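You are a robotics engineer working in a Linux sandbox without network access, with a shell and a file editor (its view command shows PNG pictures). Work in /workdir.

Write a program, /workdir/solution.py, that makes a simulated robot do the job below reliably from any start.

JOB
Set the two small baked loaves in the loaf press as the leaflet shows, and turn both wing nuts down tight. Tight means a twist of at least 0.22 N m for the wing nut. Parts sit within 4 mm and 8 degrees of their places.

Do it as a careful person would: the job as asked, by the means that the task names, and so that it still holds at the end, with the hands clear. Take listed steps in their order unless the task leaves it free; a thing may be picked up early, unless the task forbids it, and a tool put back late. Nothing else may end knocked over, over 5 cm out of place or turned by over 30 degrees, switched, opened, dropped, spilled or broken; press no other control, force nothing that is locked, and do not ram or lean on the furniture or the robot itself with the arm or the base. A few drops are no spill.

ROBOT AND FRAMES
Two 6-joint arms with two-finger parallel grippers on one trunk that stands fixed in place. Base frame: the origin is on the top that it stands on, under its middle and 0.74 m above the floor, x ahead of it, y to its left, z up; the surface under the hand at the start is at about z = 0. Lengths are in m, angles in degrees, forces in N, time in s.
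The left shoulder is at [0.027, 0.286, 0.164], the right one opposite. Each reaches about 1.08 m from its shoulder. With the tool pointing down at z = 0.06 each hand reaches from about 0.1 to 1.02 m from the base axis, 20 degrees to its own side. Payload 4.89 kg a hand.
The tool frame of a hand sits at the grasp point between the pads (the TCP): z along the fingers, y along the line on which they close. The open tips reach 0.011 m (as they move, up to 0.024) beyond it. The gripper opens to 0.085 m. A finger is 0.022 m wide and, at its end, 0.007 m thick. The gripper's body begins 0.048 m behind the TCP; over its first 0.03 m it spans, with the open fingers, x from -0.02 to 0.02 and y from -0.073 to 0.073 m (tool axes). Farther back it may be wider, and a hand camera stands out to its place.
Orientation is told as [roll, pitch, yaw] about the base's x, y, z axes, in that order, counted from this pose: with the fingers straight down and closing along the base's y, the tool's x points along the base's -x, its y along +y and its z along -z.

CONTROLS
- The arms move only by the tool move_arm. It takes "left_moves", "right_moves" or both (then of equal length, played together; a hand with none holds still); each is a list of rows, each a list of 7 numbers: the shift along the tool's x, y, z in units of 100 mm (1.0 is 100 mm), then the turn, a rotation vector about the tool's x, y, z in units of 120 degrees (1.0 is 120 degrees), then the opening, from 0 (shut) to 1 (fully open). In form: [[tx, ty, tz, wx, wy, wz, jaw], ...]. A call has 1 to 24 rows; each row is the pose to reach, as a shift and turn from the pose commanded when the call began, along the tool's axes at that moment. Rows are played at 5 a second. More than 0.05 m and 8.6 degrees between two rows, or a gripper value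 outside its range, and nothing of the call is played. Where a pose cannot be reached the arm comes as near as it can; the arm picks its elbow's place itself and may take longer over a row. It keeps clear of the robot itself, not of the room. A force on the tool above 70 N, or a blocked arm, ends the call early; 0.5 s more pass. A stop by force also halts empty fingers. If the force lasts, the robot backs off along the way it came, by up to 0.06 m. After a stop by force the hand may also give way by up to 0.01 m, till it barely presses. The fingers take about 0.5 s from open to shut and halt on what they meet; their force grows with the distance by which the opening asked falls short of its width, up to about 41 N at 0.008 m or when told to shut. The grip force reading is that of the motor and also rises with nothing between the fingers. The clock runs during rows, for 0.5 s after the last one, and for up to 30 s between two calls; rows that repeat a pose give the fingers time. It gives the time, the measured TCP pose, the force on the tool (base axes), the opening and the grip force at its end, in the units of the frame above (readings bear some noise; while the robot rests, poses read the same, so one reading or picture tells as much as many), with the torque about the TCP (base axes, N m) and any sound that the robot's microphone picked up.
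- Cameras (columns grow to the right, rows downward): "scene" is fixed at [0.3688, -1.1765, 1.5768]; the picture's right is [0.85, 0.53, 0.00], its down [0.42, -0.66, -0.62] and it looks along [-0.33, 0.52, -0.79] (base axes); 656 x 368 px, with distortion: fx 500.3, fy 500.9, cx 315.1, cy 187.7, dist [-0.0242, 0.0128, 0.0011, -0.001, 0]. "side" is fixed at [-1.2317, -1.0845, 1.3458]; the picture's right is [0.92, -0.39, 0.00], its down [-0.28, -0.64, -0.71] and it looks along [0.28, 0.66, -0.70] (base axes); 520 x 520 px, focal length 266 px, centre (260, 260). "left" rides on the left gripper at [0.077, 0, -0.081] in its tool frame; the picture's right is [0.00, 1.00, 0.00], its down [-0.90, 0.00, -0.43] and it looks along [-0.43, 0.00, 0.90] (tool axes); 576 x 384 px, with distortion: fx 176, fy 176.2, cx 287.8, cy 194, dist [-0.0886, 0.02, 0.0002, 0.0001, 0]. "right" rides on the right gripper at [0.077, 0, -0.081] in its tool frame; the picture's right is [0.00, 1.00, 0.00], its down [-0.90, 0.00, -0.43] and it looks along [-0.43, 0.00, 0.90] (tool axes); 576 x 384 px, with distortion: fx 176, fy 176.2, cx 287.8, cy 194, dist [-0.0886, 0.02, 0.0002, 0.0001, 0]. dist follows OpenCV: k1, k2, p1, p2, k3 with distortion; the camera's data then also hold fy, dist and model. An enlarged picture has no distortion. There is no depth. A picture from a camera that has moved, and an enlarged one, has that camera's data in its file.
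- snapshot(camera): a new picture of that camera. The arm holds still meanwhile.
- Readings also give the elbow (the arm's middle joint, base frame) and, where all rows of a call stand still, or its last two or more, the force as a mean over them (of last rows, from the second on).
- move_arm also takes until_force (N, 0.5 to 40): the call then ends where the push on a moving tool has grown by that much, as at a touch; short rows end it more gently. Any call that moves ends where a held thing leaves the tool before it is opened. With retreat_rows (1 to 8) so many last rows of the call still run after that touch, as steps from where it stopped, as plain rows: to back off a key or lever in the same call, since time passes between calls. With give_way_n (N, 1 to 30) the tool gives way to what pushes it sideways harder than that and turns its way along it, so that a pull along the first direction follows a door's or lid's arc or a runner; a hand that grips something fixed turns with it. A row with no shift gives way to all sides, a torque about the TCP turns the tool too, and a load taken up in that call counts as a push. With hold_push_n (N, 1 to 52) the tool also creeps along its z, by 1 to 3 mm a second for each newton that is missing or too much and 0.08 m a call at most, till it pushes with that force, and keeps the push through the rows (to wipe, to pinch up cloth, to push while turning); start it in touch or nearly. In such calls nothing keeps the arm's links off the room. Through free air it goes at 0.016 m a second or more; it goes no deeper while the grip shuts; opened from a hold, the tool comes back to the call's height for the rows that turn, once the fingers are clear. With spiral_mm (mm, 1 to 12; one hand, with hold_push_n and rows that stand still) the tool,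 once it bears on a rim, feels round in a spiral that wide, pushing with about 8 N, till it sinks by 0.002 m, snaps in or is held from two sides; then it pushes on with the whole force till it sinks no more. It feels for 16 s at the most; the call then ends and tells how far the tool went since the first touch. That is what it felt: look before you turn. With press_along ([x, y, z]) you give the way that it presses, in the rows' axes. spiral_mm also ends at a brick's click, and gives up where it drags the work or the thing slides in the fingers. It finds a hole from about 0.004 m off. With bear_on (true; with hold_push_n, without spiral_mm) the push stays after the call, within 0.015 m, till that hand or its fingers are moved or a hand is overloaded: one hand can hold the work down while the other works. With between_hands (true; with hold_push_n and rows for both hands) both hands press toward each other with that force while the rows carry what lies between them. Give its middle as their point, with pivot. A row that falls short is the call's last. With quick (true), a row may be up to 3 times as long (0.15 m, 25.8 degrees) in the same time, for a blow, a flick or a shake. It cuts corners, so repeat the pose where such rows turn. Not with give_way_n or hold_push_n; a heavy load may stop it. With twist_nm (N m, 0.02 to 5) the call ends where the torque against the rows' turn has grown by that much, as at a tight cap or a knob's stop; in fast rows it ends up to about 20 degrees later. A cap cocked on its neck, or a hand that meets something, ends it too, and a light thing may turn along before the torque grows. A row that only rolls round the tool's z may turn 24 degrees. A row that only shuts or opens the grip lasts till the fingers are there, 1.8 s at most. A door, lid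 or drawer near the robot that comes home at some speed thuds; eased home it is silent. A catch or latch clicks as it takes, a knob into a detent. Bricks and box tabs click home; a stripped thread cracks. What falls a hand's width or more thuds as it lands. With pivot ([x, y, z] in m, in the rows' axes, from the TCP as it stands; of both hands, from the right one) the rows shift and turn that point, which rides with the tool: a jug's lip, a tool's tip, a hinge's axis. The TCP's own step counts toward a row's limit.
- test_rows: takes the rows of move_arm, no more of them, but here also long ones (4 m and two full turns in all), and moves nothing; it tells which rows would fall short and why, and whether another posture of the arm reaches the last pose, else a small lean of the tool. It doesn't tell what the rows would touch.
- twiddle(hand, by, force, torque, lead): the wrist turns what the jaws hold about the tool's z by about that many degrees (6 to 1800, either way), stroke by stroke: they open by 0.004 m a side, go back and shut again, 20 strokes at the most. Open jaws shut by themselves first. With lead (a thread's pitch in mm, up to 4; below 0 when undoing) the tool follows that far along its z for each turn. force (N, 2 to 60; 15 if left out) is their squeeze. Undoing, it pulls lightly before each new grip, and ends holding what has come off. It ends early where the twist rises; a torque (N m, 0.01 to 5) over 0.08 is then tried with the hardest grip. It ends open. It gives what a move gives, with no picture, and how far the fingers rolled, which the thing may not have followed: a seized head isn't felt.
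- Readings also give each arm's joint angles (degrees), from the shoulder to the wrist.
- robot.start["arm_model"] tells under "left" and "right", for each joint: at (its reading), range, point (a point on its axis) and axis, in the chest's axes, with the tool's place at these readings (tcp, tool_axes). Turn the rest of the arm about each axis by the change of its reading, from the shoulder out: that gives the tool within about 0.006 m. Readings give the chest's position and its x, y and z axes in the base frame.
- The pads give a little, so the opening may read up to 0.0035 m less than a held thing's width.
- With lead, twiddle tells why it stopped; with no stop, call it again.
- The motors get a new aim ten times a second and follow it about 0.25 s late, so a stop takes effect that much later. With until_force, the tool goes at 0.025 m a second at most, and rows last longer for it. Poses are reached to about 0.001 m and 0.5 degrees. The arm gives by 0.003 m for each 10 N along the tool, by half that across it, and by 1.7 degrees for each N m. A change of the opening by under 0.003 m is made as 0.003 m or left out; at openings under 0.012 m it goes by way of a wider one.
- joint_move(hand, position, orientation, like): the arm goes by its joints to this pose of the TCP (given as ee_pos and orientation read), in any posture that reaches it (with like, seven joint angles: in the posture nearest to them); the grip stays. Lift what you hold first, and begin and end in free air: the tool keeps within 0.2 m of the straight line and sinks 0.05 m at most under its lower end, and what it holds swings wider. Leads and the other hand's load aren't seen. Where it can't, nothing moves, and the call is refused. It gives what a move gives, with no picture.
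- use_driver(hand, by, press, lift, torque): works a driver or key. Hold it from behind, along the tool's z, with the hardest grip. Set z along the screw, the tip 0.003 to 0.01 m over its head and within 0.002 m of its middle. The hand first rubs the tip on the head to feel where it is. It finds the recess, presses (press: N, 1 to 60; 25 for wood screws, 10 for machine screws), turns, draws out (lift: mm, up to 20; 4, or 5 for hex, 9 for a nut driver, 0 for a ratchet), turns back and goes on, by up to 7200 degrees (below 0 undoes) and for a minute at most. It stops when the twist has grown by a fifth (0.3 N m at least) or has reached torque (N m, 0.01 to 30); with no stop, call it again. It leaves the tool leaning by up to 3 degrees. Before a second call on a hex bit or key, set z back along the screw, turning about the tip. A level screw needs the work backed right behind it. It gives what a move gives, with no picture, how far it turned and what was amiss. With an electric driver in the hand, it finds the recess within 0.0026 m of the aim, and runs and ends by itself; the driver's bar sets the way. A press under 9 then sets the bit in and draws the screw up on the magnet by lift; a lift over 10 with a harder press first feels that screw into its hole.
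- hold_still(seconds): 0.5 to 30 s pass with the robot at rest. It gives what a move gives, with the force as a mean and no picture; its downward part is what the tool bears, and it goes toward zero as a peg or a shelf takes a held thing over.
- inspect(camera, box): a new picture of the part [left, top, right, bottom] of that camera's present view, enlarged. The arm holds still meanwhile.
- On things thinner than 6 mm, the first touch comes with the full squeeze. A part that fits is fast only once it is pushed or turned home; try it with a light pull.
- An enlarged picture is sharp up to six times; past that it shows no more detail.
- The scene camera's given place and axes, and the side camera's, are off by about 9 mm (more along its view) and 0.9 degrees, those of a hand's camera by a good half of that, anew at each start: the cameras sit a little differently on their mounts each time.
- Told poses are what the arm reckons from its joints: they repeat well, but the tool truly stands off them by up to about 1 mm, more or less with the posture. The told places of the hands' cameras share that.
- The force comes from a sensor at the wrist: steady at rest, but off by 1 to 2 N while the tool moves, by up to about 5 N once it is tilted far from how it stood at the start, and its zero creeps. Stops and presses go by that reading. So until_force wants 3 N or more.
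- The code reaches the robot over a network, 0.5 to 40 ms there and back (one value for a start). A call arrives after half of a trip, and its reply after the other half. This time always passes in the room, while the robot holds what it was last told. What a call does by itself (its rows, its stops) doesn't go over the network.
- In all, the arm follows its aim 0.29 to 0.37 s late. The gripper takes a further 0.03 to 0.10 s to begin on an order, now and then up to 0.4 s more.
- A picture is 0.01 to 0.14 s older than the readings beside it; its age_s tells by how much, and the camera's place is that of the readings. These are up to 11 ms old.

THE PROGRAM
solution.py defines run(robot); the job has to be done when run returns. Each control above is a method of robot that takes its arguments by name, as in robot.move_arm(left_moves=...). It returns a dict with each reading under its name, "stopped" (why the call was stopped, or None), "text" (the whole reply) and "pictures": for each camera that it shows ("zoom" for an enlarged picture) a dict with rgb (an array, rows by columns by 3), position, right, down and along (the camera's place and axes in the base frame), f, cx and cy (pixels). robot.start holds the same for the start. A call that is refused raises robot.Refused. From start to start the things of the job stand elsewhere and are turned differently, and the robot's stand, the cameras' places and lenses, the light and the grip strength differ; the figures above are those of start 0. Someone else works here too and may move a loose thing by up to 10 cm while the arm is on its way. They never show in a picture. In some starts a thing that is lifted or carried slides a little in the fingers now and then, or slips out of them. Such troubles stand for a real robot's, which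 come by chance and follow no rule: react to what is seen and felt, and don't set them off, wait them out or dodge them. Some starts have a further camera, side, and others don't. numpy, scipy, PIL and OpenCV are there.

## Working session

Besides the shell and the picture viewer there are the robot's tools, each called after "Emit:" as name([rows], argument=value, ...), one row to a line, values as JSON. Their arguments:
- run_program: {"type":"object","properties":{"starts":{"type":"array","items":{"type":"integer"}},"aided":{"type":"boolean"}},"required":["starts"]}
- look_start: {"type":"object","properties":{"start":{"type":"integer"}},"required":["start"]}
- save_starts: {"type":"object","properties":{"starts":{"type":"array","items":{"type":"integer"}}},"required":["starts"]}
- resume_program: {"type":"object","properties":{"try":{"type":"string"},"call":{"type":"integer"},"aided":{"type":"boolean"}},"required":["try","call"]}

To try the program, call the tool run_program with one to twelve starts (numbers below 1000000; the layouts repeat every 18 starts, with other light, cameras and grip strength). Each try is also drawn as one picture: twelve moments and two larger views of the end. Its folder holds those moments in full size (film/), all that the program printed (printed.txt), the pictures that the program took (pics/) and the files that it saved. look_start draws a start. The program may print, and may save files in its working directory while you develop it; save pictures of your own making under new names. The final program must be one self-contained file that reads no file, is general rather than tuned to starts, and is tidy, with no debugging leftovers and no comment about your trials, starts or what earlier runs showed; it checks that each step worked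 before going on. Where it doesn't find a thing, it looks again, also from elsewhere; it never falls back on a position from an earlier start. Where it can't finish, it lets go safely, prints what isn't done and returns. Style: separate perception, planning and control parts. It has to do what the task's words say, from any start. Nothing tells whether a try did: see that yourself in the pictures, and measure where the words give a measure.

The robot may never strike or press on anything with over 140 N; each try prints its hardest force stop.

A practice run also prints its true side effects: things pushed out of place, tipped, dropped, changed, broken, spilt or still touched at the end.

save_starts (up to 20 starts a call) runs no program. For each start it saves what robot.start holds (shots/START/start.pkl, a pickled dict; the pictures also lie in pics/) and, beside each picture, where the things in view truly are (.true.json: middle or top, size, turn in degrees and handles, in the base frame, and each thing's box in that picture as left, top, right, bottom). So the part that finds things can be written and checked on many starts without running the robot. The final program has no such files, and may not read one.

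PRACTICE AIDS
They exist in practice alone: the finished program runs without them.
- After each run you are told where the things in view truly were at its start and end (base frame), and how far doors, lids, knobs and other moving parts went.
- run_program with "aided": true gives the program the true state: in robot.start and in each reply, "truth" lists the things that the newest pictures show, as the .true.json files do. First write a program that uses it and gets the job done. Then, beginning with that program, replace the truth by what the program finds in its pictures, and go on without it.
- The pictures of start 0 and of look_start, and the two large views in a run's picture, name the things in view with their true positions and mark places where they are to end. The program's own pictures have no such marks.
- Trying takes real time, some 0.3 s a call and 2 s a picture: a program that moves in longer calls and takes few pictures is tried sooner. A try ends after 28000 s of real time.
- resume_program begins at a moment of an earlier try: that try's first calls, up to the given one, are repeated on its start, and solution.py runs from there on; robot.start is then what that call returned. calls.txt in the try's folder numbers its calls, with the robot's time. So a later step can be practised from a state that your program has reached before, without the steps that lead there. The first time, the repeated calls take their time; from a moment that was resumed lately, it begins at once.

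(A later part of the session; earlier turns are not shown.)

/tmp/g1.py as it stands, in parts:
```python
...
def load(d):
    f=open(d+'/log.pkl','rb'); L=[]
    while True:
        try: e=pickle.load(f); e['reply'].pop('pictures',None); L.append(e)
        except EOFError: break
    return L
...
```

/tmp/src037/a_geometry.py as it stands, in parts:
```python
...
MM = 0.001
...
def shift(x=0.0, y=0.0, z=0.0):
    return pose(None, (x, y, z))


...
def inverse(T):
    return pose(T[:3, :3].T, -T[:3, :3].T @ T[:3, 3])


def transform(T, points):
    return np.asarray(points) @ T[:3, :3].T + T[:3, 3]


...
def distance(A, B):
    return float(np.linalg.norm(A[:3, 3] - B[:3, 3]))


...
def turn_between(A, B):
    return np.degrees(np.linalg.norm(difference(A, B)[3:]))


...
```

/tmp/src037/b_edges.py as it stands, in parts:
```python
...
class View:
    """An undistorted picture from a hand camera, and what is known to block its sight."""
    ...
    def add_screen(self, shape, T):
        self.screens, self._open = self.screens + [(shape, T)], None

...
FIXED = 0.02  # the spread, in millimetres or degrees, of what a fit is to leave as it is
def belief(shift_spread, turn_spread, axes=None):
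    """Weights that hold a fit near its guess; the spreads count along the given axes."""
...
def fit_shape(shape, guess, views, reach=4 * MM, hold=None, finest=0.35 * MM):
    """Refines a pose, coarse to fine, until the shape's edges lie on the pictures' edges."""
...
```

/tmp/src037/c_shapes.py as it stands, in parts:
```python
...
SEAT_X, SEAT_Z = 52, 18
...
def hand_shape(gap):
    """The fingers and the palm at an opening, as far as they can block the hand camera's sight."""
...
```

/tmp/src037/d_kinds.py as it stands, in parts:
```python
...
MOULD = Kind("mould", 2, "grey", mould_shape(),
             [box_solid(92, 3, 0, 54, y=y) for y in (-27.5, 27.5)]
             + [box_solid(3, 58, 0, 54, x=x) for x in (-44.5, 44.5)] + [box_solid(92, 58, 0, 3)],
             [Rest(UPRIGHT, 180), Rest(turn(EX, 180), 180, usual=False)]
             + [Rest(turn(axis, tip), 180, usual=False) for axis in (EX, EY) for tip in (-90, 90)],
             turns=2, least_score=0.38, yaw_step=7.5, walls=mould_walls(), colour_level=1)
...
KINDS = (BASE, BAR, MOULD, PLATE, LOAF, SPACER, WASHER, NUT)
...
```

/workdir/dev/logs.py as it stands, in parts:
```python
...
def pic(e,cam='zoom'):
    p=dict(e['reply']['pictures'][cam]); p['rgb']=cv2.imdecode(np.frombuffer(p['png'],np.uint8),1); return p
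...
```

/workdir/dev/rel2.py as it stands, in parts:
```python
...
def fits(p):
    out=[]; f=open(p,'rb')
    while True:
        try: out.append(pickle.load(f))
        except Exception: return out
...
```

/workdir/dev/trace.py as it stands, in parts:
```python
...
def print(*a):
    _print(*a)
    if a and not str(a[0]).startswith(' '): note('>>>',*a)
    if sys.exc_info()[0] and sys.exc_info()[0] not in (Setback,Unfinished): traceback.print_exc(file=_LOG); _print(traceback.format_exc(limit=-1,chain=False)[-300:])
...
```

```bash
cd /workdir && grep -n "PICK mould" -A22 runs/035_start142/notes.txt | cut -c1-170 | grep -v "refit\|in hand" | tail -32; for r in runs/036_*; do echo $r; grep -h "finds_seated mould\|feel True" $r/notes.txt | cut -c1-150 | head -14; done | head -90
```

```text
116-  412 #342   held gap 58.0 N 29.6 F [ 0.5 -0.2 -2.4]
117-  422 #350   fit measure_base base 0.76 seen0.08 d [ 0.2  0.3 -0.  -0.   0.  -0. ] err[-0.4  0.1  1.2] yaw-0.4 tilt0.2/0
118-  422 #351   fit _measure_hold mould 0.54 seen0.73 d [ 0.5  0.1  0.2 -1.5 -1.7 -0.6] err[0.1 0.1 0.2] yaw-0.1 tilt2.5/0
120-  425 #354   fit _measure_hold mould 0.54 seen0.72 d [ 0.2  0.   0.6 -0.1 -0.3  0.1] err[-0.3  0.3  1. ] yaw-0.2 tilt0.7/2
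122-  427 #356   feel True left [ 0.1 -0.1  6.7] dF [0.2 0.  0.9]
123-  430 #358   feel True left [ 0.1 -0.   6.8] dF [-0.2  0.   1.4]
124-  432 #360   feel True left [0.2 0.4 5.4] dF [ 0.3 -0.4  2.3]
125-  435 #362   feel True left [0.7 0.4 6.7] dF [0.1 0.4 1.4]
126-  437 #364   feel True left [ 0.5 -0.2  4.1] dF [0.  0.  0.1]
127-  440 #367   fit _measure_hold mould 0.58 seen0.72 d [ 0.  -0.   0.3 -0.2 -0.1 -0.2] err[-0.6  0.6  1.4] yaw-0.8 tilt0.3/2
129-  443 #369   feel True left [-0.1 -0.3  5.7] dF [0.3 0.6 2.4]
130-  445 #371   feel True left [0.2 0.  7. ] dF [-0.1  0.4  0.1]
131-  448 #373   feel True left [ 0.7 -0.1  4.9] dF [ 0.3 -0.2  0.1]
132-  450 #375   feel True left [ 1.1 -0.1  5.9] dF [-0.1 -0.1  1.8]
133-  452 #377   feel True left [0.2 0.  4.4] dF [-0.3 -0.3  2.3]
--
190:  588 #495 PICK mould left [321.6 286.7  39. ] cost 0.0+0.2+0.4 tilt 15/15 
192-  599 #501   feel False left [0.9 0.2 0.2] dF [-0.2 -0.1  0.4]
195-  606 #508   held gap 58.0 N 29.1 F [-0.3 -1.  -1.9]
196-  613 #515   fit measure_base base 0.69 seen0.33 d [-0.1  0.  -0.  -0.   0.1  0.2] err[0.4 0.5 1.2] yaw-0.2 tilt0.1/0
197-  613 #516   fit _measure_hold mould 0.58 seen0.59 d [ 0.  -1.1  0.3  0.2  1.5 -1.4] err[1.1 0.7 0.4] yaw-1.0 tilt1.1/2
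199-  616 #519   fit _measure_hold mould 0.58 seen0.59 d [ 0.2  0.7 -0.5  0.6 -0.   0.2] err[1.7 1.4 0. ] yaw-1.0 tilt0.5/2
201-  619 #521   feel True left [-0.1 -0.1  5.2] dF [ 0.1 -0.1  0.5]
202-  621 #523   feel True left [-0.2 -0.1  5. ] dF [-0.8  1.2  1.3]
203-  624 #525   feel True left [-0.2  0.   4.9] dF [0.  0.4 0.6]
204-  626 #527   feel True left [-0.  -0.4  4.6] dF [0.  0.3 1.9]
205-  629 #529   feel True left [ 0.7 -0.3  4.8] dF [-1.   0.2  1.8]
206-  631 #532   fit _measure_hold mould 0.60 seen0.68 d [ 0.2  1.7 -0.4  1.7 -0.3  0. ] err[ 1.2  2.7 -0.7] yaw-0.5 tilt2.1/3
208-  634 #534   feel True left [-0.2  0.6  3.1] dF [ 0.2 -0.4  2.3]
209-  638 #538   fit finds_seated mould 0.62 seen0.93 d [-0.1 -0.3 -0.9 -0.6  0.1  0.3] err[ 1.7  2.  -3.3] yaw-0.1 tilt0.5/3
210-  638 #538   likeness 1.00
211-  638 #539 PICK loaf left [ 379.6 -194.7   31. ] cost 0.0+1.0+0.8 tilt 30/30 
runs/036_start126
  168 #118   feel True left [ 0.2 -0.8  4.8] dF [ 1.2 -0.4  2. ]
  253 #201   feel True left [-0.2  0.1  4.3] dF [-0.7  0.2  2.1]
  406 #320   feel True left [-0.3 -0.7  1.2] dF [0.3 0.3 1.4]
  410 #324   fit finds_seated mould 0.64 seen1.00 d [-0.3 -0.3  0.2 -0.  -0.  -0.1] err[-0.3  0.4 -0.4] yaw-0.6 tilt0.0/0
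  454 #362   feel True left [0.7 0.2 5.2] dF [0.6 0.1 2. ]
  560 #449   feel True left [ 0.3 -0.3  1.6] dF [-0.3  0.2  2. ]
  563 #453   fit finds_seated mould 0.69 seen0.93 d [-0.2  0.8  0.5  0.  -0.   0.5] err[-0.2  0.9 -0.1] yaw-0.1 tilt0.0/0
runs/036_start141
  210 #159   feel True left [-0.1  0.5  2.3] dF [ 0.  -0.4  0.7]
  252 #200   feel True left [-0.6  0.1  0.6] dF [-0.2 -0.1  1.7]
  334 #281   feel True left [-0.1 -0.4  2.7] dF [ 0.   0.2 -0.4]
  338 #285   fit finds_seated mould 0.72 seen0.93 d [ 0.2  0.4  0.7 -0.  -0.   0.1] err[-1.2  0.3  0.1] yaw-0.3 tilt0.0/0
  373 #322   feel True left [-0.  0.  5.] dF [-0.1 -0.4  1.9]
  492 #409   feel True left [0.2 0.3 7.8] dF [ 0.  -0.6  2.2]
  494 #411   feel True left [0.  0.1 8.2] dF [ 0.  -0.2  0.6]
  497 #413   feel True left [0.1 0.4 6.8] dF [ 0.4 -0.1  2.5]
  499 #415   feel True left [0.  0.1 8.1] dF [-0.1 -0.1  1.5]
  502 #417   feel True left [-0.4  0.2  8.2] dF [ 0.3 -0.3  1.7]
  507 #422   feel True left [-0.4  0.8  7.8] dF [-0.4  0.4  0.5]
  509 #424   feel True left [0.4 0.4 7.7] dF [ 0.3 -0.1  0.1]
  512 #426   feel True left [0.2 0.2 6.8] dF [-0.1 -0.3  2.3]
  514 #428   feel True left [-0.4  0.1  7.7] dF [-0.2 -0.1 -0.3]
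runs/036_start142
  134 #106   feel True left [0.  0.1 2.7] dF [0.3 0.2 0.3]
  179 #148   feel True left [0.3 0.2 5.7] dF [ 0.  -0.1  1.6]
  342 #269   feel True left [ 0.4 -0.3  7.8] dF [ 0.3 -0.7  1.8]
  345 #271   feel True left [ 0.3 -0.4  2.9] dF [0.6 0.3 2.1]
  349 #275   fit finds_seated mould 0.67 seen0.93 d [ 0.8  0.8  1.  -0.  -0.  -0.4] err[-0.3  0.6  0.4] yaw-0.0 tilt0.0/0
  379 #311   feel True left [-0.3 -0.   1.9] dF [ 0.1  0.2 -0.1]
  477 #392   feel True left [ 0.4 -0.1  2.7] dF [ 0.3 -0.3  1.1]
  481 #396   fit finds_seated mould 0.67 seen1.00 d [ 0.2  0.   0.7 -0.   0.  -0.1] err[-0.8  0.3  0.1] yaw0.3 tilt0.0/0
runs/036_start157
  140 #107   feel True left [ 0.5 -0.1  2.1] dF [ 0.1 -0.7  0.9]
  174 #134   feel True left [ 0.4 -0.2  3.5] dF [-0.1 -0.7  0.8]
  215 #174   feel True left [ 0.4 -0.2  6.2] dF [0.2 0.6 1.3]
  367 #293   feel True left [ 0.  -0.7  8.4] dF [ 0.3 -0.3  1.3]
  370 #295   feel True left [ 0.  -0.5  3.3] dF [-0.9  0.5  1.8]
  374 #299   fit finds_seated mould 0.67 seen0.92 d [-0.2  1.4  1.4 -0.  -0.   0.1] err[-0.3 -0.2  0.8] yaw-0.0 tilt0.1/0
  409 #336   feel True left [-0.1  0.2  5.8] dF [-0.1  0.6  1.8]
  610 #476   feel True left [ 0.2 -0.2  7.9] dF [ 0.4 -0.5  0. ]
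  612 #478   feel True left [0.1 0.1 4.6] dF [-0.4 -0.2  2. ]
  615 #480   feel True left [-0.5  0.6  6.1] dF [-0.7 -1.5 -0.3]
  617 #482   feel True left [ 0.3 -0.3  4.4] dF [-0.6 -0.3  2.7]
  620 #484   feel True left [-0.3  0.   4.3] dF [-0.5  0.2  1.4]
  625 #489   feel True left [-0.2  0.4  4.4] dF [0.1 0.  1.9]
  628 #491   feel True left [0.4 0.  4.2] dF [-0.2  0.   1.2]
runs/036_start158
  132 #104   feel True left [-0.3  0.   1.3] dF [0.1 0.1 1.4]
  183 #147   feel True left [0.  0.5 6. ] dF [-0.1 -0.8  2.2]
  302 #236   feel True left [ 0.6 -0.4  7.1] dF [ 0.6 -0.4 -0.2]
  304 #238   feel True left [-0.4 -0.   2.3] dF [ 0.  -0.3  2.7]
  308 #242   fit finds_seated mould 0.69 seen0.93 d [-0.1  1.9  1.   0.  -0.  -0. ] err[-0.6  0.9  0.5] yaw-0.3 tilt0.0/0
  345 #281   feel True left [0.2 0.2 5.5] dF [ 0.  -0.1  1.5]
  449 #363   feel True left [ 0.4 -0.9  2.8] dF [-0.1  0.2 -0.1]
  452 #367   fit finds_seated mould 0.57 seen0.92 d [ 0.6 -0.1 -0.2 -0.   0.   0.1] err[-0.5  0.5 -0.8] yaw0.8 tilt0.0/0
runs/036_start159
  220 #159   feel True left [-0.1  0.   1.3] dF [ 0.5 -0.5  1.4]
  256 #185   feel True left [ 0.  -0.2  0.9] dF [0.1 0.1 0.8]
  289 #211   feel True left [-0.1 -0.3  2.2] dF [ 0.5 -0.4  0.5]
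  331 #252   feel True left [0.5 0.4 5.1] dF [ 0.  -0.1  1.6]
  483 #371   feel True left [0.2 0.4 2.3] dF [-0.2  0.2  1.3]
  487 #375   fit finds_seated mould 0.66 seen0.93 d [ 0.3  1.5  0.6  0.  -0.  -0.1] err[-0.3  1.1 -0. ] yaw-0.4 tilt0.0/0
  522 #412   feel True left [-0.3  0.4  4.6] dF [ 0.2 -0.1  2. ]
  629 #499   feel True left [ 0.3 -0.8  2.1] dF [-0.1  0.7  1.4]
  633 #503   fit finds_seated mould 0.65 seen1.00 d [ 0.1 -0.7  0.5 -0.  -0.  -0.2] err[-0.2  0.6 -0.1] yaw-0.6 tilt0.0/0
```

```bash
cd /workdir && cat runs/029_*/notes.txt runs/030_*/notes.txt runs/033_*/notes.txt runs/034_*/notes.txt runs/035_*/notes.txt runs/037_*/notes.txt | grep ">>>" | sed 's/.*>>> //' | sort | uniq -c | sort -rn; for r in runs/029_* runs/03[03457]_*; do grep -A8 "Setback: a plate is not" $r/notes.txt | grep "Setback\|SEARCH\|found\|finds_seated" | cut -c1-130 | sed "s|^|${r:5} |"; done | head -60
```

```text
     61 The loaves are in the press, and both wing nuts are tight.
     25 Setback: the left camera's views do not agree.
     24 Setback: a base is not between the fingers.
     23 Setback: no hand can take a washer where it lies.
     21 Setback: the right hand finds no free way.
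     20 Setback: no hand can take a wing nut where it lies.
     19 Setback: a wing nut is not between the fingers.
     11 Setback: a spacer is not where it was.
      9 Setback: a loaf is not between the fingers.
      7 Setback: a mould is not where it was.
      7 Setback: a mould is not between the fingers.
      6 Setback: a wing nut is not yet tight.
      5 Setback: the grip is too weak to lift a base.
      4 Setback: a mould does not go into its place.
      3 Setback: a wing nut is not where it was.
      3 Setback: a plate is not where it was.
      2 Setback: the left hand was stopped on its way.
      2 Setback: a washer is not where it was.
      2 Setback: a spacer is not seen in its place.
      2 Setback: a spacer is not between the fingers.
      2 Setback: a plate is not between the fingers.
      2 Setback: a loaf is not where it was.
      2 Setback: a bar is not between the fingers.
      1 While clearing the hands: the right hand finds no free way.
      1 Setback: the fingers met something on the way to a mould.
      1 Setback: a wing nut does not come down on its washer.
      1 Setback: a spacer lies otherwise than was planned for.
      1 Setback: a spacer does not go into its place.
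      1 Setback: a plate does not go into its place.
      1 Setback: a loaf had to be put down where it was.
      1 Not done, because it has been tried too often: the wing nuts, running the wing nuts down, tightening the wing nuts.
      1 Not done, because it has been tried too often: the washers, the wing nuts, running the wing nuts down, tightening the wing nuts.
      1 Not done, because it has been tried too often: the loaves, the pressing plates, the spacers, the bar, the washers, the wing nuts, running the wing nuts down, tightening the wing nuts.
      1 Not done, because it has been tried too often: setting the base level, the moulds, the loaves, the pressing plates, the spacers, the bar, the washers, the wing nuts, running the wing nuts down, tightening the wing nuts.
      1 Not done, because it has been tried too often: finding the parts, setting the base level, the moulds, the loaves, the pressing plates, the spacers, the bar, the washers, the wing nuts, running the wing nuts down, tightening the wing nuts.
029_start76   419 #333 >>> Setback: a plate is not where it was.
029_start76   422 #336 SEARCH plate [ 400.6 -351.    25.8]
029_start76   457 #377   found [ 357.9 -403.8   14.8] err[-0.1  0.2 -0.2] yaw-0.1 tilt0.0/0
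030_start90   330 #275 >>> Setback: a plate is not where it was.
030_start90   334 #278 SEARCH plate [ 461.2 -140.9   26.1]
030_start90   359 #318   found [449.2 -87.4  26.1] err[ 0.2 -0.4 -0.9] yaw-0.3 tilt0.0/0
033_start128   581 #486 >>> Setback: a plate is not where it was.
033_start128   584 #489 SEARCH plate [423.9 -59.9  26.2]
033_start128   618 #532   found [425.6  -6.4  26.5] err[-0.4 -0.4 -0.5] yaw0.0 tilt0.1/0
034_start144   470 #433 >>> Setback: a plate is not between the fingers.
034_start144   473 #436 SEARCH plate [ 417.6 -155.1  124.4]
034_start144   499 #476   found [ 425.4 -172.9   26.2] err[ 0.4  0.1 -0.8] yaw-0.4 tilt0.1/0
034_start144   524 #493 >>> Setback: a plate is not between the fingers.
034_start144   527 #496 SEARCH plate [355.7 -34.5 117.4]
034_start144   563 #536   found [384.3 -81.4  39.8] err[ 0.3  0.6 -1.2] yaw-0.1 tilt0.2/0
```

```bash
cd /workdir && cat dev/cal.py dev/fe.py dev/fv.py dev/dumpfind.py dev/logs.py dev/sv.py | cut -c1-260; sed -n 1,316p src/b_edges.py | grep -n "^def \|^class \|    def "
```

```text
"""cal.py RUN...: replays the calibration of the first survey"""
exec(open('/workdir/dev/dv.py').read())
def first_survey(run):
    f=open(f'/workdir/runs/{run}/log.pkl','rb'); L=[]
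    for _ in range(110): L.append(pickle.load(f))
    S=shots(L); st=L[0]['reply']; told_m={}
    for h in HANDS:
        ee=pose(rpy2R(st[h+'_orientation']),st[h+'_ee_pos']); told_m[h]=inverse(ee)@told(st['pictures'][h])
    def mk(s):
        m=told_m[s['hand']]; tool=pose(s['told'][:3,:3]@m[:3,:3].T,s['ee'][:3,3]); p=s['pic']
        return View(p['rgb'],p['f'],(p['cx']-.5,p['cy']-.5),tool,m)
    def fin(v,s): v.add_screen(hand_shape(round(s['gap'],3)),v.tool); return v
    over={h:[] for h in HANDS}
    for k in range(4): over[S[4*k]['hand']].append(fin(stitched([mk(s) for s in S[4*k:4*k+4]]),S[4*k]))
    cal={h:[] for h in HANDS}
    for s in S[16:24]:
        if s['hand']=='left' and (cal['right'] or len(cal['left'])==4): break
        cal[s['hand']].append(fin(mk(s),s))
    for h in HANDS:
        g=board_hue(over[h])
        for v in over[h]+cal[h]: v.green=g
    return told_m,over,cal,[t for t in st['truth'] if 'bar' in t['name']]
if __name__=='__main__':
  for run in sys.argv[1:]:
    told_m,over,cal,tb=first_survey(run); views=over['left']+over['right']
    sc=Scene([np.array([0.06,0.42,0]),np.array([0.06,-0.42,0])],[EX*.6]); sc.board=find_board(views,Scene.REGION); sc.leaflet=find_leaflet(views,sc.board)
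    bar=find_bar(views,sc.board,Scene.REGION); print(run,'bar',(transform(bar,BAR.middle)*1e3).round(),round(heading(bar[:3,0]),1),[(t['centre'],t['yaw']) for t in tb])
    hold=belief([0.01,0.01,0.1*MM],[0.05,0.05,3]); ims=[]
    for h in HANDS:
        if not cal[h]: continue
        res=[]
        for offset in [0*EX]+[7*MM*sign*axis for axis in (EX,EY,EZ) for sign in (-1,1)]:
            m,s=calibrated_mount(told_m[h],moved(told_m[h],offset),cal[h]+over[h],BAR.shape,bar,hold); res.append((s,m))
            print('  ',h,round(s,2),(difference(told_m[h],m)*[1e3,1e3,1e3,57.3,57.3,57.3]).round(1))
        m=max(res,key=lambda r:r[0])[1]
        for v in cal[h]+over[h]: v.remount(m)
        T=fit_shape(BAR.shape,bar,cal[h]+over[h],12*MM,hold).pose
        print('   support',[round(float(e.pull(T,.4*MM)[4].mean()),2) if e.count else None for e in (EdgeMatch(v,BAR.shape,T,1.5*MM) for v in cal[h]+over[h])],[EdgeMatch(v,BAR.shape,T,1.5*MM).count for v in cal[h]+over[h]])
        ims+=[draw(v,[(BAR.shape,T)]) for v in cal[h]+over[h]]
    sheet(ims,'/tmp/s.png',cols=3,size=(576,384))
"""fe.py [files or patterns]: replays the recorded finder calls and compares with the truth"""
exec(open('/workdir/dev/dv.py').read())
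import pickle,time,os
NAMES={'base':'base','bar':'bar','mould':'mould','plate':'plate','loaf':'baked loaf','spacer':'spacer','washer':'washer','wing nut':'nut'}
KN={k.name:k for k in KINDS}
def records(path):
    f=open(path,'rb')
    while True:
        try: yield pickle.load(f)
        except Exception: return
def mkviews(r):
    out=[]
    for d in r['views']:
        rgb=cv2.imdecode(np.frombuffer(d['png'],np.uint8),1); h,w=rgb.shape[:2]
        v=View(rgb,d['f'],d['centre'],d['tool'],inverse(d['tool'])@d['camera'],np.unpackbits(d['filled'])[:h*w].reshape(h,w).astype(bool)); v.green=d['green']
        for sd,T in d['screens']:
            sh=Shape(1); sh.__dict__.update(sd); v.add_screen(sh,T)
        out.append(v)
    return out
def mkscene(r):
    sc=Scene([np.array([0.06,0.42,0]),np.array([0.06,-0.42,0])],[EX*.6]); sc.board,sc.leaflet=r['board'],r['leaflet']; sc.wall=sc.board@WALL_BEHIND_BOARD
    sc.pegs=[Solid(F,PEG_SOLID.half,PEG_SOLID.radius) for F in r['pegs']]
    for t,(k,T,lost,placed,wanted) in zip(sc.things,r['things']): t.pose,t.lost,t.placed=T,lost,placed
    return sc,[t for t,e in zip(sc.things,r['things']) if e[4]]
def truth_of(r):
    tr={}
    for L in r['truths']:
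        for t in L or ():
            for k,n in NAMES.items():
                if n in t['name'] and 'leaflet' not in t['name'] and not (k=='base' and 'base' not in t['name']):
                    tr[t['name'],tuple(np.round(t['centre'],2))]=(k,np.array(t['centre']),t['yaw'],t['tilt'])
    return tr
def report(sc,tr,things):
    bad=[]
    for t in things:
        c=[v for v in tr.values() if v[0]==t.kind.name]
        if t.lost: 
            free=[v for v in c if not any(np.linalg.norm(o.middle-v[1])<0.008 for o in sc.known() if o.kind is t.kind)]
            bad.append(f"LOST {t.kind.name} true "+' '.join(f"{(v[1]*1e3).round()} t{v[3]}" for v in free)); continue
        if not c: continue
        v=min(c,key=lambda v:np.linalg.norm(t.middle-v[1])); e=(t.middle-v[1])*1e3
        tilt=angle(t.pose[:3,2],EZ); tt=v[3]
        if t.kind.flips: tilt,tt=min(tilt,180-tilt),min(tt,180-tt)
        if np.linalg.norm(e)>3.5 or abs(tilt-tt)>6: bad.append(f"OFF {t.kind.name} at {(t.middle*1e3).round()} e{e.round(1)} tilt {tilt:.0f}/{tt:.0f}")
    for a,b in itertools.combinations(sc.known(),2):
        if a.kind is b.kind and np.linalg.norm(a.middle-b.middle)<0.01: bad.append('TWIN '+a.kind.name)
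    return bad
if __name__=='__main__' and 'fe.py' in sys.argv[0]:
    for pat in sys.argv[1:]:
        pat,_,only=pat.partition(':')
        for path in sorted(glob.glob(f'/workdir/data/*{pat}*.pkl')):
            for i,r in enumerate(records(path)):
                if only and not (only==r['who'] or only=='later' and r['who']!='survey' or str(i) in only.split(',')): continue
                sc,want=mkscene(r); views=mkviews(r); t0=time.time(); su=Surveyor(type('M',(),dict(load=None)),None,sc); was=[t.lost for t in sc.things]; P=[t.pose for t in sc.things]
                names=','.join(t.kind.name for t in want) if len(want)<3 else 'all'
                if os.environ.get('LIST'): print(os.path.basename(path),i,r['who'],names,len(views),[k for k,T,lost,p,w in r['things'] if lost] if len(want)<3 else ''); continue
                su._find_lost(want,views,r['region'])
                print(os.path.basename(path)[:-4],i,r['who'],names,f'{time.time()-t0:.0f}s',report(sc,truth_of(r),list(dict.fromkeys(want))),['GONE '+t.kind.name+'?'*t.lost for t,w,p in zip(sc.things,was,P) if not w and (t.lost or t.pose is not p) and not t.pl
"""fv.py FILE:i:kind ...: crops of the views round what the finder finds"""
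import sys; args=sys.argv[1:]; sys.argv=['x']
exec(open('/workdir/dev/fe.py').read())
ims=[];lab=[]
for a in args:
    f,i,k,*at=a.split(':'); r=list(records(glob.glob(f'/workdir/data/*{f}*.pkl')[0]))[int(i)]; sc,want=mkscene(r); views=mkviews(r); kind=[x for x in KINDS if k in x.name][0]
    log=[]; o=Finder._apart
    def ap(s,fits,ls):
        if s.kind is kind: log[:]=fits
        return o(s,fits,ls)
    Finder._apart=ap; before=[t.pose for t in sc.things]
    Surveyor(type('M',(),dict(load=None)),None,sc)._find_lost(want,views,r['region']); Finder._apart=o
    print(a,[(round(x.score,2),(transform(x.pose,kind.middle)*1e3).round().tolist(),round(angle(x.pose[:3,2],EZ))) for x in sorted(log,key=lambda x:-x.score)[:5]])
    print('   true',[((v[1]*1e3).round().tolist(),v[3]) for v in truth_of(r).values() if v[0]==kind.name])
    ts=[t for t,b in zip(sc.things,before) if t.kind is kind and t.pose is not None and (t.pose is not b or t.lost)]
    c=np.array([float(x) for x in at[0].split(',')])/1e3 if at else ts[-1].middle
    for v in views:
        p,d=v.project(c); R=(kind.radius+.025)*v.f/d
        if not v.covers(p): continue
        M=np.array([[150/R,0,150-p[0]*150/R],[0,150/R,150-p[1]*150/R]]); im=cv2.warpAffine(v.rgb,M,(300,300),flags=cv2.INTER_CUBIC)
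        for t in ts:
            P=transform(t.pose,kind.shape.outline(transform(inverse(t.pose),v.eye))[0])
            for u in v.project(P)[0]@M[:,:2].T+M[:,2]: cv2.circle(im,tuple(np.round(u*8).astype(int)),6,(255,0,255),-1,cv2.LINE_AA,3)
        ims.append(im); lab.append(a[4:22])
sheet(ims,'/tmp/s.png',cols=4 if len(ims)<13 else 5,size=(300,300),labels=lab)
def _dump_find(s,things,views,region):
    import pickle
    V=[dict(png=cv2.imencode('.png',v.rgb)[1].tobytes(),f=v.f,centre=v.centre,tool=v.tool,camera=v.camera,filled=np.packbits(v.filled),green=v.green,
            screens=[(dict(sh.__dict__),T) for sh,T in v.screens]) for v in views]
    sc=s.scene; who=sys._getframe(2).f_code.co_name
    with open(_FINDS[0],'ab') as f:
        pickle.dump(dict(n=_R[0].n,who=who,views=V,region=region,board=sc.board,leaflet=sc.leaflet,pegs=[p.frame for p in sc.pegs],
            things=[(t.kind.name,t.pose,t.lost,t.placed,t in things) for t in sc.things],truths=list(_R[0].truths)[-(16 if who!='search' else 8) if who!='survey' else 0:]),f)
_FINDS=['finds.pkl']
wrap(Surveyor,'_find_lost',before=_dump_find)
import pickle,cv2,numpy as np,glob
def load(run):
    path=glob.glob(f'/workdir/runs/{int(run):03d}_*/log.pkl')[0] if str(run).isdigit() else run
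    f=open(path,'rb'); out=[]
    while True:
        try: out.append(pickle.load(f))
        except (EOFError,pickle.UnpicklingError): return out
def pic(e,cam='zoom'):
    p=dict(e['reply']['pictures'][cam]); p['rgb']=cv2.imdecode(np.frombuffer(p['png'],np.uint8),1); return p
def sheet(ims,out,cols=3,size=(576,384),labels=None):
    from PIL import Image
    w,h=size; M=np.zeros((h*((len(ims)+cols-1)//cols),w*cols,3),np.uint8)
    for k,i in enumerate(ims):
        s=min(w/i.shape[1],h/i.shape[0]); i=cv2.resize(i,(int(i.shape[1]*s),int(i.shape[0]*s)),interpolation=cv2.INTER_AREA if s<1 else cv2.INTER_CUBIC)
        if labels: cv2.putText(i,str(labels[k]),(3,13),0,0.45,(255,255,0),1,cv2.LINE_AA)
        M[(k//cols)*h:(k//cols)*h+i.shape[0],(k%cols)*w:(k%cols)*w+i.shape[1]]=i
    Image.fromarray(M).save(out)
exec(open('/workdir/dev/dv.py').read())
import json,time
def truth_of(start):
    out={}
    for c in ('scene','left','right','side'):
        try:
            for t in json.load(open(f'/workdir/shots/{start%18}/pics/000_{c}.true.json'))['things']: out[(t['name'],round(t['centre'][0],2),round(t['centre'][1],2))]=t
        except FileNotFoundError: pass
    return list(out.values())
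class FakeRobot: pass
def load_views(path):
    L=load(path); r=FakeRobot(); st=dict(L[0]['reply']); st['pictures']={c:pic(L[0],c) for c in st['pictures']}; r.start=st
    arms=Arms(r); C={h:HandCamera(arms,h) for h in HANDS}; out=[]
    for s in shots(L):
        if s['hand'] not in HANDS: continue
        p=s['pic']; c=C[s['hand']]; tool=pose(c._told_axes(p)@c.told_axes.T,s['ee'][:3,3])
        v=View(p['rgb'],p['f'],(p['cx']-.5,p['cy']-.5),tool,c.mount); v.gap,v.hand,v.tag,v.n=s['gap'],s['hand'],s['tag'],s['n']; v.blockers=[(hand_shape(v.gap),tool)]; out.append(v)
    return out,C,L
def survey_of(start):
    V,C,L=load_views(glob.glob(f'/workdir/runs/008_start{start}/log.pkl')[0])
    S=[v for v in V if v.tag=='survey']; sv=[]
    for k in range(0,len(S),4):
        w=stitched(S[k:k+4]); w.hand=S[k].hand; w.blockers=S[k].blockers; sv.append(w)
    return sv,[v for v in V if v.tag=='cal'],C
STARTS=[18,19,20,21,22,23,24,25,26,30,31,33]
def top(view,z=0.012,res=1e-3,ext=(0.03,0.66,-0.48,0.54)):
    X,Y=np.meshgrid(np.arange(ext[1],ext[0],-res),np.arange(ext[3],ext[2],-res),indexing='ij')
    px=view.project(np.stack([X,Y,X*0+z],-1))[0]; im=sample(view.rgb,px); im[~view.covers(px)]=0; return im
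18:class Shape:
21:    def __init__(self, spacing):
26:    def add_edge(self, a, b, normal_1, normal_2, crease=True, rounding=0.0, solid=-1):
32:    def add_solid(self, corners, rounding=0.0, creases=True, edges=True):
48:    def corners(self):
51:    def face_points(self, parts=8):
56:    def add_loop(self, points, normal):
62:    def outline(self, eye, self_hiding=True):
78:    def hides(self, eye, points, margin=-0.2 * MM, own=None):
93:class View:
96:    def __init__(self, rgb, f, centre, tool, mount, filled=None):
107:    def eye(self):
110:    def project(self, points):
116:    def covers(self, pixels):
120:    def sees(self, points):
127:    def blurred(self, blur):
133:    def hues(self):
138:    def material(self, name):
152:    def silhouette(self, shape, T, corner=(0, 0), size=None):
162:    def open_pixels(self):
168:    def add_screen(self, shape, T):
171:    def remount(self, mount):
174:    def image_normals(self, points, tangents):
180:def stitched(views):
199:def sample(image, pixels):
204:class EdgeMatch:
209:    def __init__(self, view, shape, T, reach):
238:    def pull(self, T, width):
252:class Fit:
262:def belief(shift_spread, turn_spread, axes=None):
271:def fit_shape(shape, guess, views, reach=4 * MM, hold=None, finest=0.35 * MM):
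296:def calibrated_mount(told, mount, views, shape, guess, hold):
```

```bash
cd /workdir && cat dev/hold.py | cut -c1-250 | head -30; cat dev/dv.py | cut -c1-200 | head -30; sed -n 200,296p src/b_edges.py; sed -n '/def mould_shape/,/^def plate/p' src/c_shapes.py
```

```text
"""hold.py RUNS: in-hand corrections (tool axes) at the last sight before letting go, against the truth"""
exec(open('/workdir/dev/dv.py').read())
import pickle
np.set_printoptions(precision=1,suppress=True,linewidth=200)
def stream(p):
    f=open(p,'rb')
    while True:
        try: yield pickle.load(f)
        except Exception: return
NAMES={'base':'base','bar':'bar','mould':'mould','plate':'plate','loaf':'baked loaf','spacer':'spacer','washer':'washer','wing nut':'nut'}
KN={k.name:k for k in KINDS}
rows={}
for d in sys.argv[1:]:
    truth={e['n']:e['reply'].get('truth') for e in stream(d+'/log.pkl') if e['reply'].get('pictures')}
    first=None; k=0
    for f in stream(d+'/fits.pkl'):
        if f['who'] in('refit',): first=None
        if f['who']!='_measure_hold' or f['reach']>3e-3: continue
        if first is None or first[0]!=f['kind']: first=(f['kind'],inverse(f['tool'])@f['guess']); k=0
        k+=1
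        kind=KN[f['kind']]; nominal=f['tool']@first[1]
        tr=[t for t in truth.get(f['n']) or [] if NAMES[f['kind']] in t['name'] and 'leaflet' not in t['name']]
        if not tr or k!=2: continue
        m=transform(f['pose'],kind.middle); c=min(tr,key=lambda t:np.linalg.norm(m-t['centre']))
        if np.linalg.norm(m-c['centre'])>6e-3: continue
        dd=difference(nominal,f['pose']); R=f['tool'][:3,:3]
        til=lambda T:min(angle(T[:3,2],EZ),180-angle(T[:3,2],EZ))
        rows.setdefault(f['kind'],[]).append((d[-12:],f['n'],dd[:3]@R*1e3,np.degrees(dd[3:]@R),til(nominal),til(f['pose']),c['tilt'],(transform(nominal,kind.middle)-c['centre'])@R*1e3,(m-c['centre'])@R*1e3,f['score']))
for kind,v in rows.items():
    A=lambda i:np.array([r[i] for r in v])
import sys; sys.path.insert(0,'/workdir/dev')
import glob
for _f in sorted(glob.glob('/workdir/src/[a-z]_*.py')): exec(compile(open(_f).read(),_f,'exec'))
from logs import *
np.set_printoptions(precision=4,suppress=True,linewidth=200)
R0=np.diag([-1.,1,-1])
def rpy2R(o): return Rotation.from_euler('xyz',o,degrees=True).as_matrix()@R0
def told(p):
    u,_,v=np.linalg.svd(np.array([p['right'],p['down'],p['along']]).T); return pose(u@v,p['position'])
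def shots(L):
    prev=L[0]['reply']; out=[]
    for e in L:
        if 'left_ee_pos' in e['reply']: prev=e['reply']
        if e['name']=='inspect':
            p=pic(e); h=e['kw']['camera']
            out.append(dict(n=e['n'],tag=e['tag'],hand=h,pic=p,told=told(p),ee=pose(rpy2R(prev[h+'_orientation']),prev[h+'_ee_pos']) if h in('left','right') else None,gap=prev.get(h+'_finger_gap'),tru
    return out
def draw(view,items,scale=1,crop=None):
    im=cv2.resize(view.rgb,None,fx=scale,fy=scale,interpolation=cv2.INTER_CUBIC)
    for k,(shape,T) in enumerate(items):
        P=transform(T,shape.outline(transform(inverse(T),view.eye))[0]); P=P[view.sees(P)]
        for u in (view.project(P)[0]+0.5)*scale-0.5: cv2.circle(im,tuple(np.round(u*16).astype(int)),12,[(255,0,0),(0,0,255),(255,0,255)][k%3],-1,cv2.LINE_AA,4)
    return im
def ortho(view,T,ext,res=0.1e-3,grid=5):
    """rectify onto plane z=0 of frame T; ext in mm (x0,x1,y0,y1); y up"""
    xs=np.arange(ext[0]*1e-3,ext[1]*1e-3,res); ys=np.arange(ext[3]*1e-3,ext[2]*1e-3,-res)
    X,Y=np.meshgrid(xs,ys); im=sample(view.rgb,view.project(transform(T,np.stack([X,Y,0*X],-1)))[0])
    if grid:
        for x in range(int(np.ceil(ext[0]/grid))*grid,int(ext[1])+1,grid):
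            for y in range(int(np.ceil(ext[2]/grid))*grid,int(ext[3])+1,grid):
    pixels = pixels.astype(np.float32)
    return cv2.remap(image, pixels[..., 0], pixels[..., 1], cv2.INTER_LINEAR, borderMode=cv2.BORDER_REPLICATE)


class EdgeMatch:
    """For each visible edge point of a shape, the strongest picture edges across it."""
    KEPT = 4
    HALF_STRENGTH = 0.06

    def __init__(self, view, shape, T, reach):
        local, tangents = shape.outline(transform(inverse(T), view.eye))
        points = transform(T, local)
        seen = view.sees(points)
        self.view, self.local, self.possible = view, local[seen], len(local)
        self.count = len(self.local)
        if self.count == 0:
            return
        self.pixels, depth, self.normals = view.image_normals(points[seen], tangents[seen] @ T[:3, :3].T)
        self.scale = depth / view.f
        span = max(reach / np.median(self.scale), 4.0)
        step = max(0.75, span / 16)
        offsets = np.arange(-round(span / step) - 2, round(span / step) + 3) * step
        image = view.blurred(step)
        line = self.pixels[:, None] + offsets[:, None] * self.normals[:, None]
        along = (self.normals[:, ::-1] * [1, -1])[:, None] * max(1.5, 1.5 * step)
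        profile = sum(sample(image, line + k * along) for k in (-1, 0, 1)) / 3
        slope = (profile[:, 2:] - profile[:, :-2]) / profile.mean(1, keepdims=True)
        grey = slope.mean(2, keepdims=True)
        strength = np.sqrt(grey[..., 0] ** 2 + 3 * ((slope - grey) ** 2).sum(2))
        before, peak, after = strength[:, :-2], strength[:, 1:-1], strength[:, 2:]
        height = peak - 0.7 * np.percentile(strength, 35, axis=1)[:, None]
        height = np.where((peak > before) & (peak >= after), np.maximum(height, 0), 0)
        place = offsets[2:-2] + step * 0.5 * (before - after) / np.minimum(before - 2 * peak + after, -1e-9)
        best = np.argsort(-height, 1)[:, :self.KEPT]
        height = np.take_along_axis(height, best, 1)
        self.places = np.where(height > 0, np.take_along_axis(place, best, 1), 0)
        self.weights = height ** 2 / (height ** 2 + self.HALF_STRENGTH ** 2) * np.sqrt(height / (height[:, :1] + 1e-9))

    def pull(self, T, width):
        """Per point: the gap to the likeliest edge in metres, its weight, and the way to close it."""
        points = transform(T, self.local)
        pixels, _ = self.view.project(points)
        gaps = (self.places - ((pixels - self.pixels) * self.normals).sum(1)[:, None]) * self.scale[:, None]
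        width = np.maximum(width, 0.8 * self.scale)[:, None]
        likely = self.weights * np.exp(-0.5 * (gaps / width) ** 2)
        total = likely.sum(1) + 1e-12
        lean = ((pixels - self.view.centre) * self.normals).sum(1) / self.view.f
        way = np.c_[self.normals, -lean] @ self.view.camera[:3, :3].T
        return points, (likely * gaps).sum(1) / total, total / (total + 0.15), way, likely.max(1)


@dataclass
class Fit:
    pose: np.ndarray
    score: float  # share of the visible edge points that lie on a picture edge
    seen: float   # share of the edge points that are in sight


EDGE_NOISE = 0.5 * MM
FIXED = 0.02  # the spread, in millimetres or degrees, of what a fit is to leave as it is


def belief(shift_spread, turn_spread, axes=None):
    """Weights that hold a fit near its guess; the spreads count along the given axes."""
    axes = np.eye(3) if axes is None else axes[:3, :3]
    weights = np.zeros((6, 6))
    weights[:3, :3] = axes @ np.diag(np.ones(3) / np.square(shift_spread)) @ axes.T
    weights[3:, 3:] = axes @ np.diag(np.ones(3) / np.radians(turn_spread) ** 2) @ axes.T
    return weights


def fit_shape(shape, guess, views, reach=4 * MM, hold=None, finest=0.35 * MM):
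    """Refines a pose, coarse to fine, until the shape's edges lie on the pictures' edges."""
    hold = belief(0.02, 20) if hold is None else hold
    T, width = guess, reach / 2
    while True:
        matches = [EdgeMatch(view, shape, T, 2.5 * width + 0.5 * MM) for view in views]
        possible = sum(m.possible for m in matches)
        matches = [m for m in matches if m.count]
        if sum(m.count for m in matches) < 8:
            return Fit(T, 0.0, 0.0)
        for _ in range(4):
            normal, right = hold.copy(), hold @ difference(guess, T)
            for match in matches:
                points, gaps, weights, way, _ = match.pull(T, width)
                rows = np.c_[way, np.cross(points - T[:3, 3], way)]
                weighted = rows.T * weights / max(EDGE_NOISE, 0.5 * width) ** 2
                normal += weighted @ rows
                right += weighted @ gaps
            T = nudged(T, np.linalg.solve(normal, right))
        if width <= finest:
            support = np.concatenate([m.pull(T, 1.5 * finest)[4] for m in matches])
            return Fit(T, float(support.mean()), len(support) / possible)
        width = max(finest, width * 0.55)


def calibrated_mount(told, mount, views, shape, guess, hold):
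def mould_shape():
    outer = np.vstack([rounded_oblong(92, 58, 6, z) for z in (0, 54)])
    return Shape(4 * MM).add_solid(outer).add_loop(rounded_oblong(86.7, 53.3, 3.5, 54), EZ)


def mould_walls():
    """The mould as a hollow thing, with the edges inside it."""
    shape = Shape(4 * MM).add_solid(block(88, 54, 0, 2.5), edges=False)
    for side in (-1, 1):
        shape.add_solid(block(88, 2, 0, 54, y=side * 27.7), edges=False)
        shape.add_solid(block(2, 54, 0, 54, x=side * 44.6), edges=False)
    floor = block(84, 50.4, 4, 4)[[0, 2, 6, 4]]
    for corner in floor:
        shape.add_edge(corner, corner + 48 * MM * EZ, -np.sign(corner[0]) * EX, -np.sign(corner[1]) * EY)
    return shape.add_loop(floor, EZ)


def plate_shape():
```

```bash
cd /workdir && cat > dev/hostev.py <<'E'
"""hostev.py RUNS: variants of measuring a mould past a held plate"""
exec(open('/workdir/dev/dv.py').read())
import pickle
np.set_printoptions(precision=1,suppress=True,linewidth=200)
def stream(p):
    f=open(p,'rb')
    while True:
        try: yield pickle.load(f)
        except Exception: return
KN={k.name:k for k in KINDS}
out=[]
for d in sys.argv[1:]:
    F=[f for f in stream(d+'/fits.pkl')]
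    want={f['n'] for f in F if f['who']=='measure_host' and f['kind']=='mould'}
    if not want: continue
    L={}; gap={}; last=None
    for e in stream(d+'/log.pkl'):
        if 'left_finger_gap' in e['reply']: last=e['reply']
        if e['n'] in want: L[e['n']]=(e,last[e['kw']['camera']+'_finger_gap'])
        if e['n']>max(want): break
    seated=[]; 
    for f in F:
        B=[T for k,T,_ in f['things'] if k=='base']
        if not B: continue
        B=B[0]
        if f['who']=='finds_seated' and f['kind']=='mould': seated.append(inverse(B)@f['pose'])
        if not(f['who']=='measure_host' and f['kind']=='mould'): continue
        e,g=L[f['n']]; tr=e['reply'].get('truth') or []
        def err(kind,name,T):
            c=[t for t in tr if name in t['name']]; m=transform(T,kind.middle)
            return min(((m-t['centre'])*1e3 for t in c),key=np.linalg.norm) if c else None
        held=[(k,T) for k,T,_ in f['things'] if k in('plate','loaf') and distance(T,f['tool'])<0.05]
        if not held or not seated: continue
        hk,hT=max(held,key=lambda h:h[1][2,3]); he=err(KN[hk],{'plate':'plate','loaf':'baked loaf'}[hk],hT)
        if he is None or np.linalg.norm(he)>6: continue
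        v=View(pic(e)['rgb'],f['f'],f['centre'],f['tool'],inverse(f['tool'])@f['cam']); v.green=f['green']; v.add_screen(hand_shape(round(g,3)),v.tool)
        v.blockers=[(KN[k].walls or KN[k].shape,T) for k,T,me in f['things'] if not me and distance(T,f['guess'])<KN[k].radius+MOULD.radius+0.1]
        first=B@min(seated[::-1],key=lambda S:round(distance(B@S,f['guess']),2))
        side=np.sign((inverse(B)@f['guess'])[0,3]); nominal=min(B@shift(side*SEAT_X*MM,0,SEAT_Z*MM)@MOULD.symmetries,key=lambda T:turn_between(T,f['guess']))
        hold=belief([1.2*MM,1.2*MM,0.15*MM],[FIXED,FIXED,0.5])
        P=dict(now=f['pose'] if f['score']>0.38 else f['guess'],first=first,nominal=nominal)
        for nm,G in (('n',nominal),('f',first)):
            for reach in (2.5,1.2):
                P[f'fit{nm}{reach}']=fit_shape(MOULD.shape,G,[v],reach*MM,hold).pose
        if err(MOULD,'mould',nominal) is None: continue
        out.append(dict(run=d[5:],n=f['n'],held=hk,he=he,R=nominal[:3,:3],E={k:err(MOULD,'mould',T) for k,T in P.items()}))
pickle.dump(out,open(f'/tmp/hostev_{os.getpid()}.pkl','wb')) if (os:=__import__('os')) else 0
E
rm -f /tmp/hostev_*; time (python3 dev/hostev.py runs/033_* runs/034_* runs/039_* & python3 dev/hostev.py runs/035_* runs/037_* ; wait)
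cat > /tmp/h2.py <<'E'
import pickle,glob,numpy as np
np.set_printoptions(precision=2,suppress=True,linewidth=200)
O=sum((pickle.load(open(f,'rb')) for f in glob.glob('/tmp/hostev_*')),[])
for held in('plate','loaf'):
    V=[o for o in O if o['held']==held]; print(held,len(V))
    def rel(o,k): return (o['E'][k]-o['he'])@o['R']
    def clamp(o,k,c): return rel(o,'nominal')+np.clip(rel(o,k)-rel(o,'nominal'),-c,c)
    fs={k:(lambda o,k=k:rel(o,k)) for k in V[0]['E']}
    for k in('now','fitn2.5','fitn1.2','first'):
        for c in(0.6,1.0): fs[f'{k} clamp{c}']=lambda o,k=k,c=c:clamp(o,k,c)
    fs['mean']=lambda o:(rel(o,'nominal')+rel(o,'fitn2.5'))/2
    for k,f in fs.items():
        a=np.abs(np.array([f(o) for o in V])); print(f'  {k:20s} along',np.percentile(a[:,0],[50,90,97,100]),'across',np.percentile(a[:,1],[50,90,97,100]),'>1.5:',(a[:,:2].max(1)>1.5).mean().round(3))
E
python3 /tmp/h2.py
```

```text
plate 216
  now                  along [0.57 1.29 1.77 3.07] across [0.41 0.96 1.27 2.51] >1.5: 0.069
  first                along [1.23 1.92 2.64 5.14] across [0.4  1.03 1.22 1.71] >1.5: 0.347
  nominal              along [0.55 1.46 2.78 5.11] across [0.43 1.16 1.47 1.73] >1.5: 0.12
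  fitn2.5              along [0.53 1.1  1.43 6.03] across [0.38 0.84 1.21 1.78] >1.5: 0.032
  fitn1.2              along [0.54 1.23 1.86 6.06] across [0.4  0.88 1.2  1.5 ] >1.5: 0.056
  fitf2.5              along [0.52 1.28 3.05 5.45] across [0.39 0.86 1.16 2.48] >1.5: 0.093
  fitf1.2              along [0.61 2.46 3.1  5.78] across [0.43 0.92 1.32 2.69] >1.5: 0.199
  now clamp0.6         along [0.48 1.25 2.18 4.51] across [0.42 0.89 1.05 1.73] >1.5: 0.069
  now clamp1.0         along [0.47 1.33 2.04 4.11] across [0.41 0.93 1.08 1.73] >1.5: 0.069
  fitn2.5 clamp0.6     along [0.48 1.19 2.18 5.71] across [0.41 0.86 1.08 1.44] >1.5: 0.069
  fitn2.5 clamp1.0     along [0.48 1.24 2.04 6.03] across [0.39 0.81 1.16 1.56] >1.5: 0.069
  fitn1.2 clamp0.6     along [0.49 1.2  2.25 5.71] across [0.43 0.89 1.03 1.44] >1.5: 0.069
  fitn1.2 clamp1.0     along [0.49 1.25 2.08 6.06] across [0.42 0.88 1.17 1.5 ] >1.5: 0.06
  first clamp0.6       along [0.93 1.77 2.21 5.14] across [0.4  1.01 1.22 1.71] >1.5: 0.218
  first clamp1.0       along [1.11 1.87 2.45 5.14] across [0.4  1.03 1.22 1.71] >1.5: 0.278
  mean                 along [0.4  1.16 1.99 5.57] across [0.41 0.92 1.15 1.4 ] >1.5: 0.042
loaf 208
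  now                  along [0.56 1.5  2.19 2.72] across [0.51 1.63 2.35 3.6 ] >1.5: 0.207
  first                along [1.22 2.08 2.4  2.89] across [0.51 1.33 1.67 2.25] >1.5: 0.375
  nominal              along [0.54 1.28 1.74 2.44] across [0.51 1.19 1.48 2.05] >1.5: 0.072
  fitn2.5              along [0.38 1.17 1.59 2.59] across [0.5  1.62 2.23 3.06] >1.5: 0.159
  fitn1.2              along [0.42 1.13 1.59 2.72] across [0.48 1.35 1.89 2.62] >1.5: 0.111
  fitf2.5              along [0.55 1.59 2.33 2.85] across [0.52 1.7  2.28 3.06] >1.5: 0.255
  fitf1.2              along [0.62 1.76 2.32 2.51] across [0.48 1.39 1.93 2.69] >1.5: 0.226
  now clamp0.6         along [0.5  1.29 1.83 2.06] across [0.52 1.39 2.01 2.37] >1.5: 0.149
  now clamp1.0         along [0.54 1.45 2.03 2.39] across [0.51 1.54 2.27 2.71] >1.5: 0.173
  fitn2.5 clamp0.6     along [0.41 1.15 1.57 2.05] across [0.52 1.37 1.91 2.37] >1.5: 0.111
  fitn2.5 clamp1.0     along [0.38 1.17 1.56 2.08] across [0.49 1.53 2.08 2.62] >1.5: 0.139
  fitn1.2 clamp0.6     along [0.45 1.13 1.58 2.45] across [0.51 1.32 1.81 2.37] >1.5: 0.101
  fitn1.2 clamp1.0     along [0.43 1.13 1.59 2.72] across [0.48 1.35 1.89 2.62] >1.5: 0.111
  first clamp0.6       along [0.85 1.71 2.06 2.49] across [0.51 1.31 1.62 2.25] >1.5: 0.212
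  first clamp1.0       along [1.1  1.9  2.39 2.89] across [0.51 1.33 1.67 2.25] >1.5: 0.312
  mean                 along [0.42 1.09 1.64 2.1 ] across [0.52 1.31 1.85 2.24] >1.5: 0.125
real	0m11.151s
user	0m16.598s
sys	0m1.101s
```

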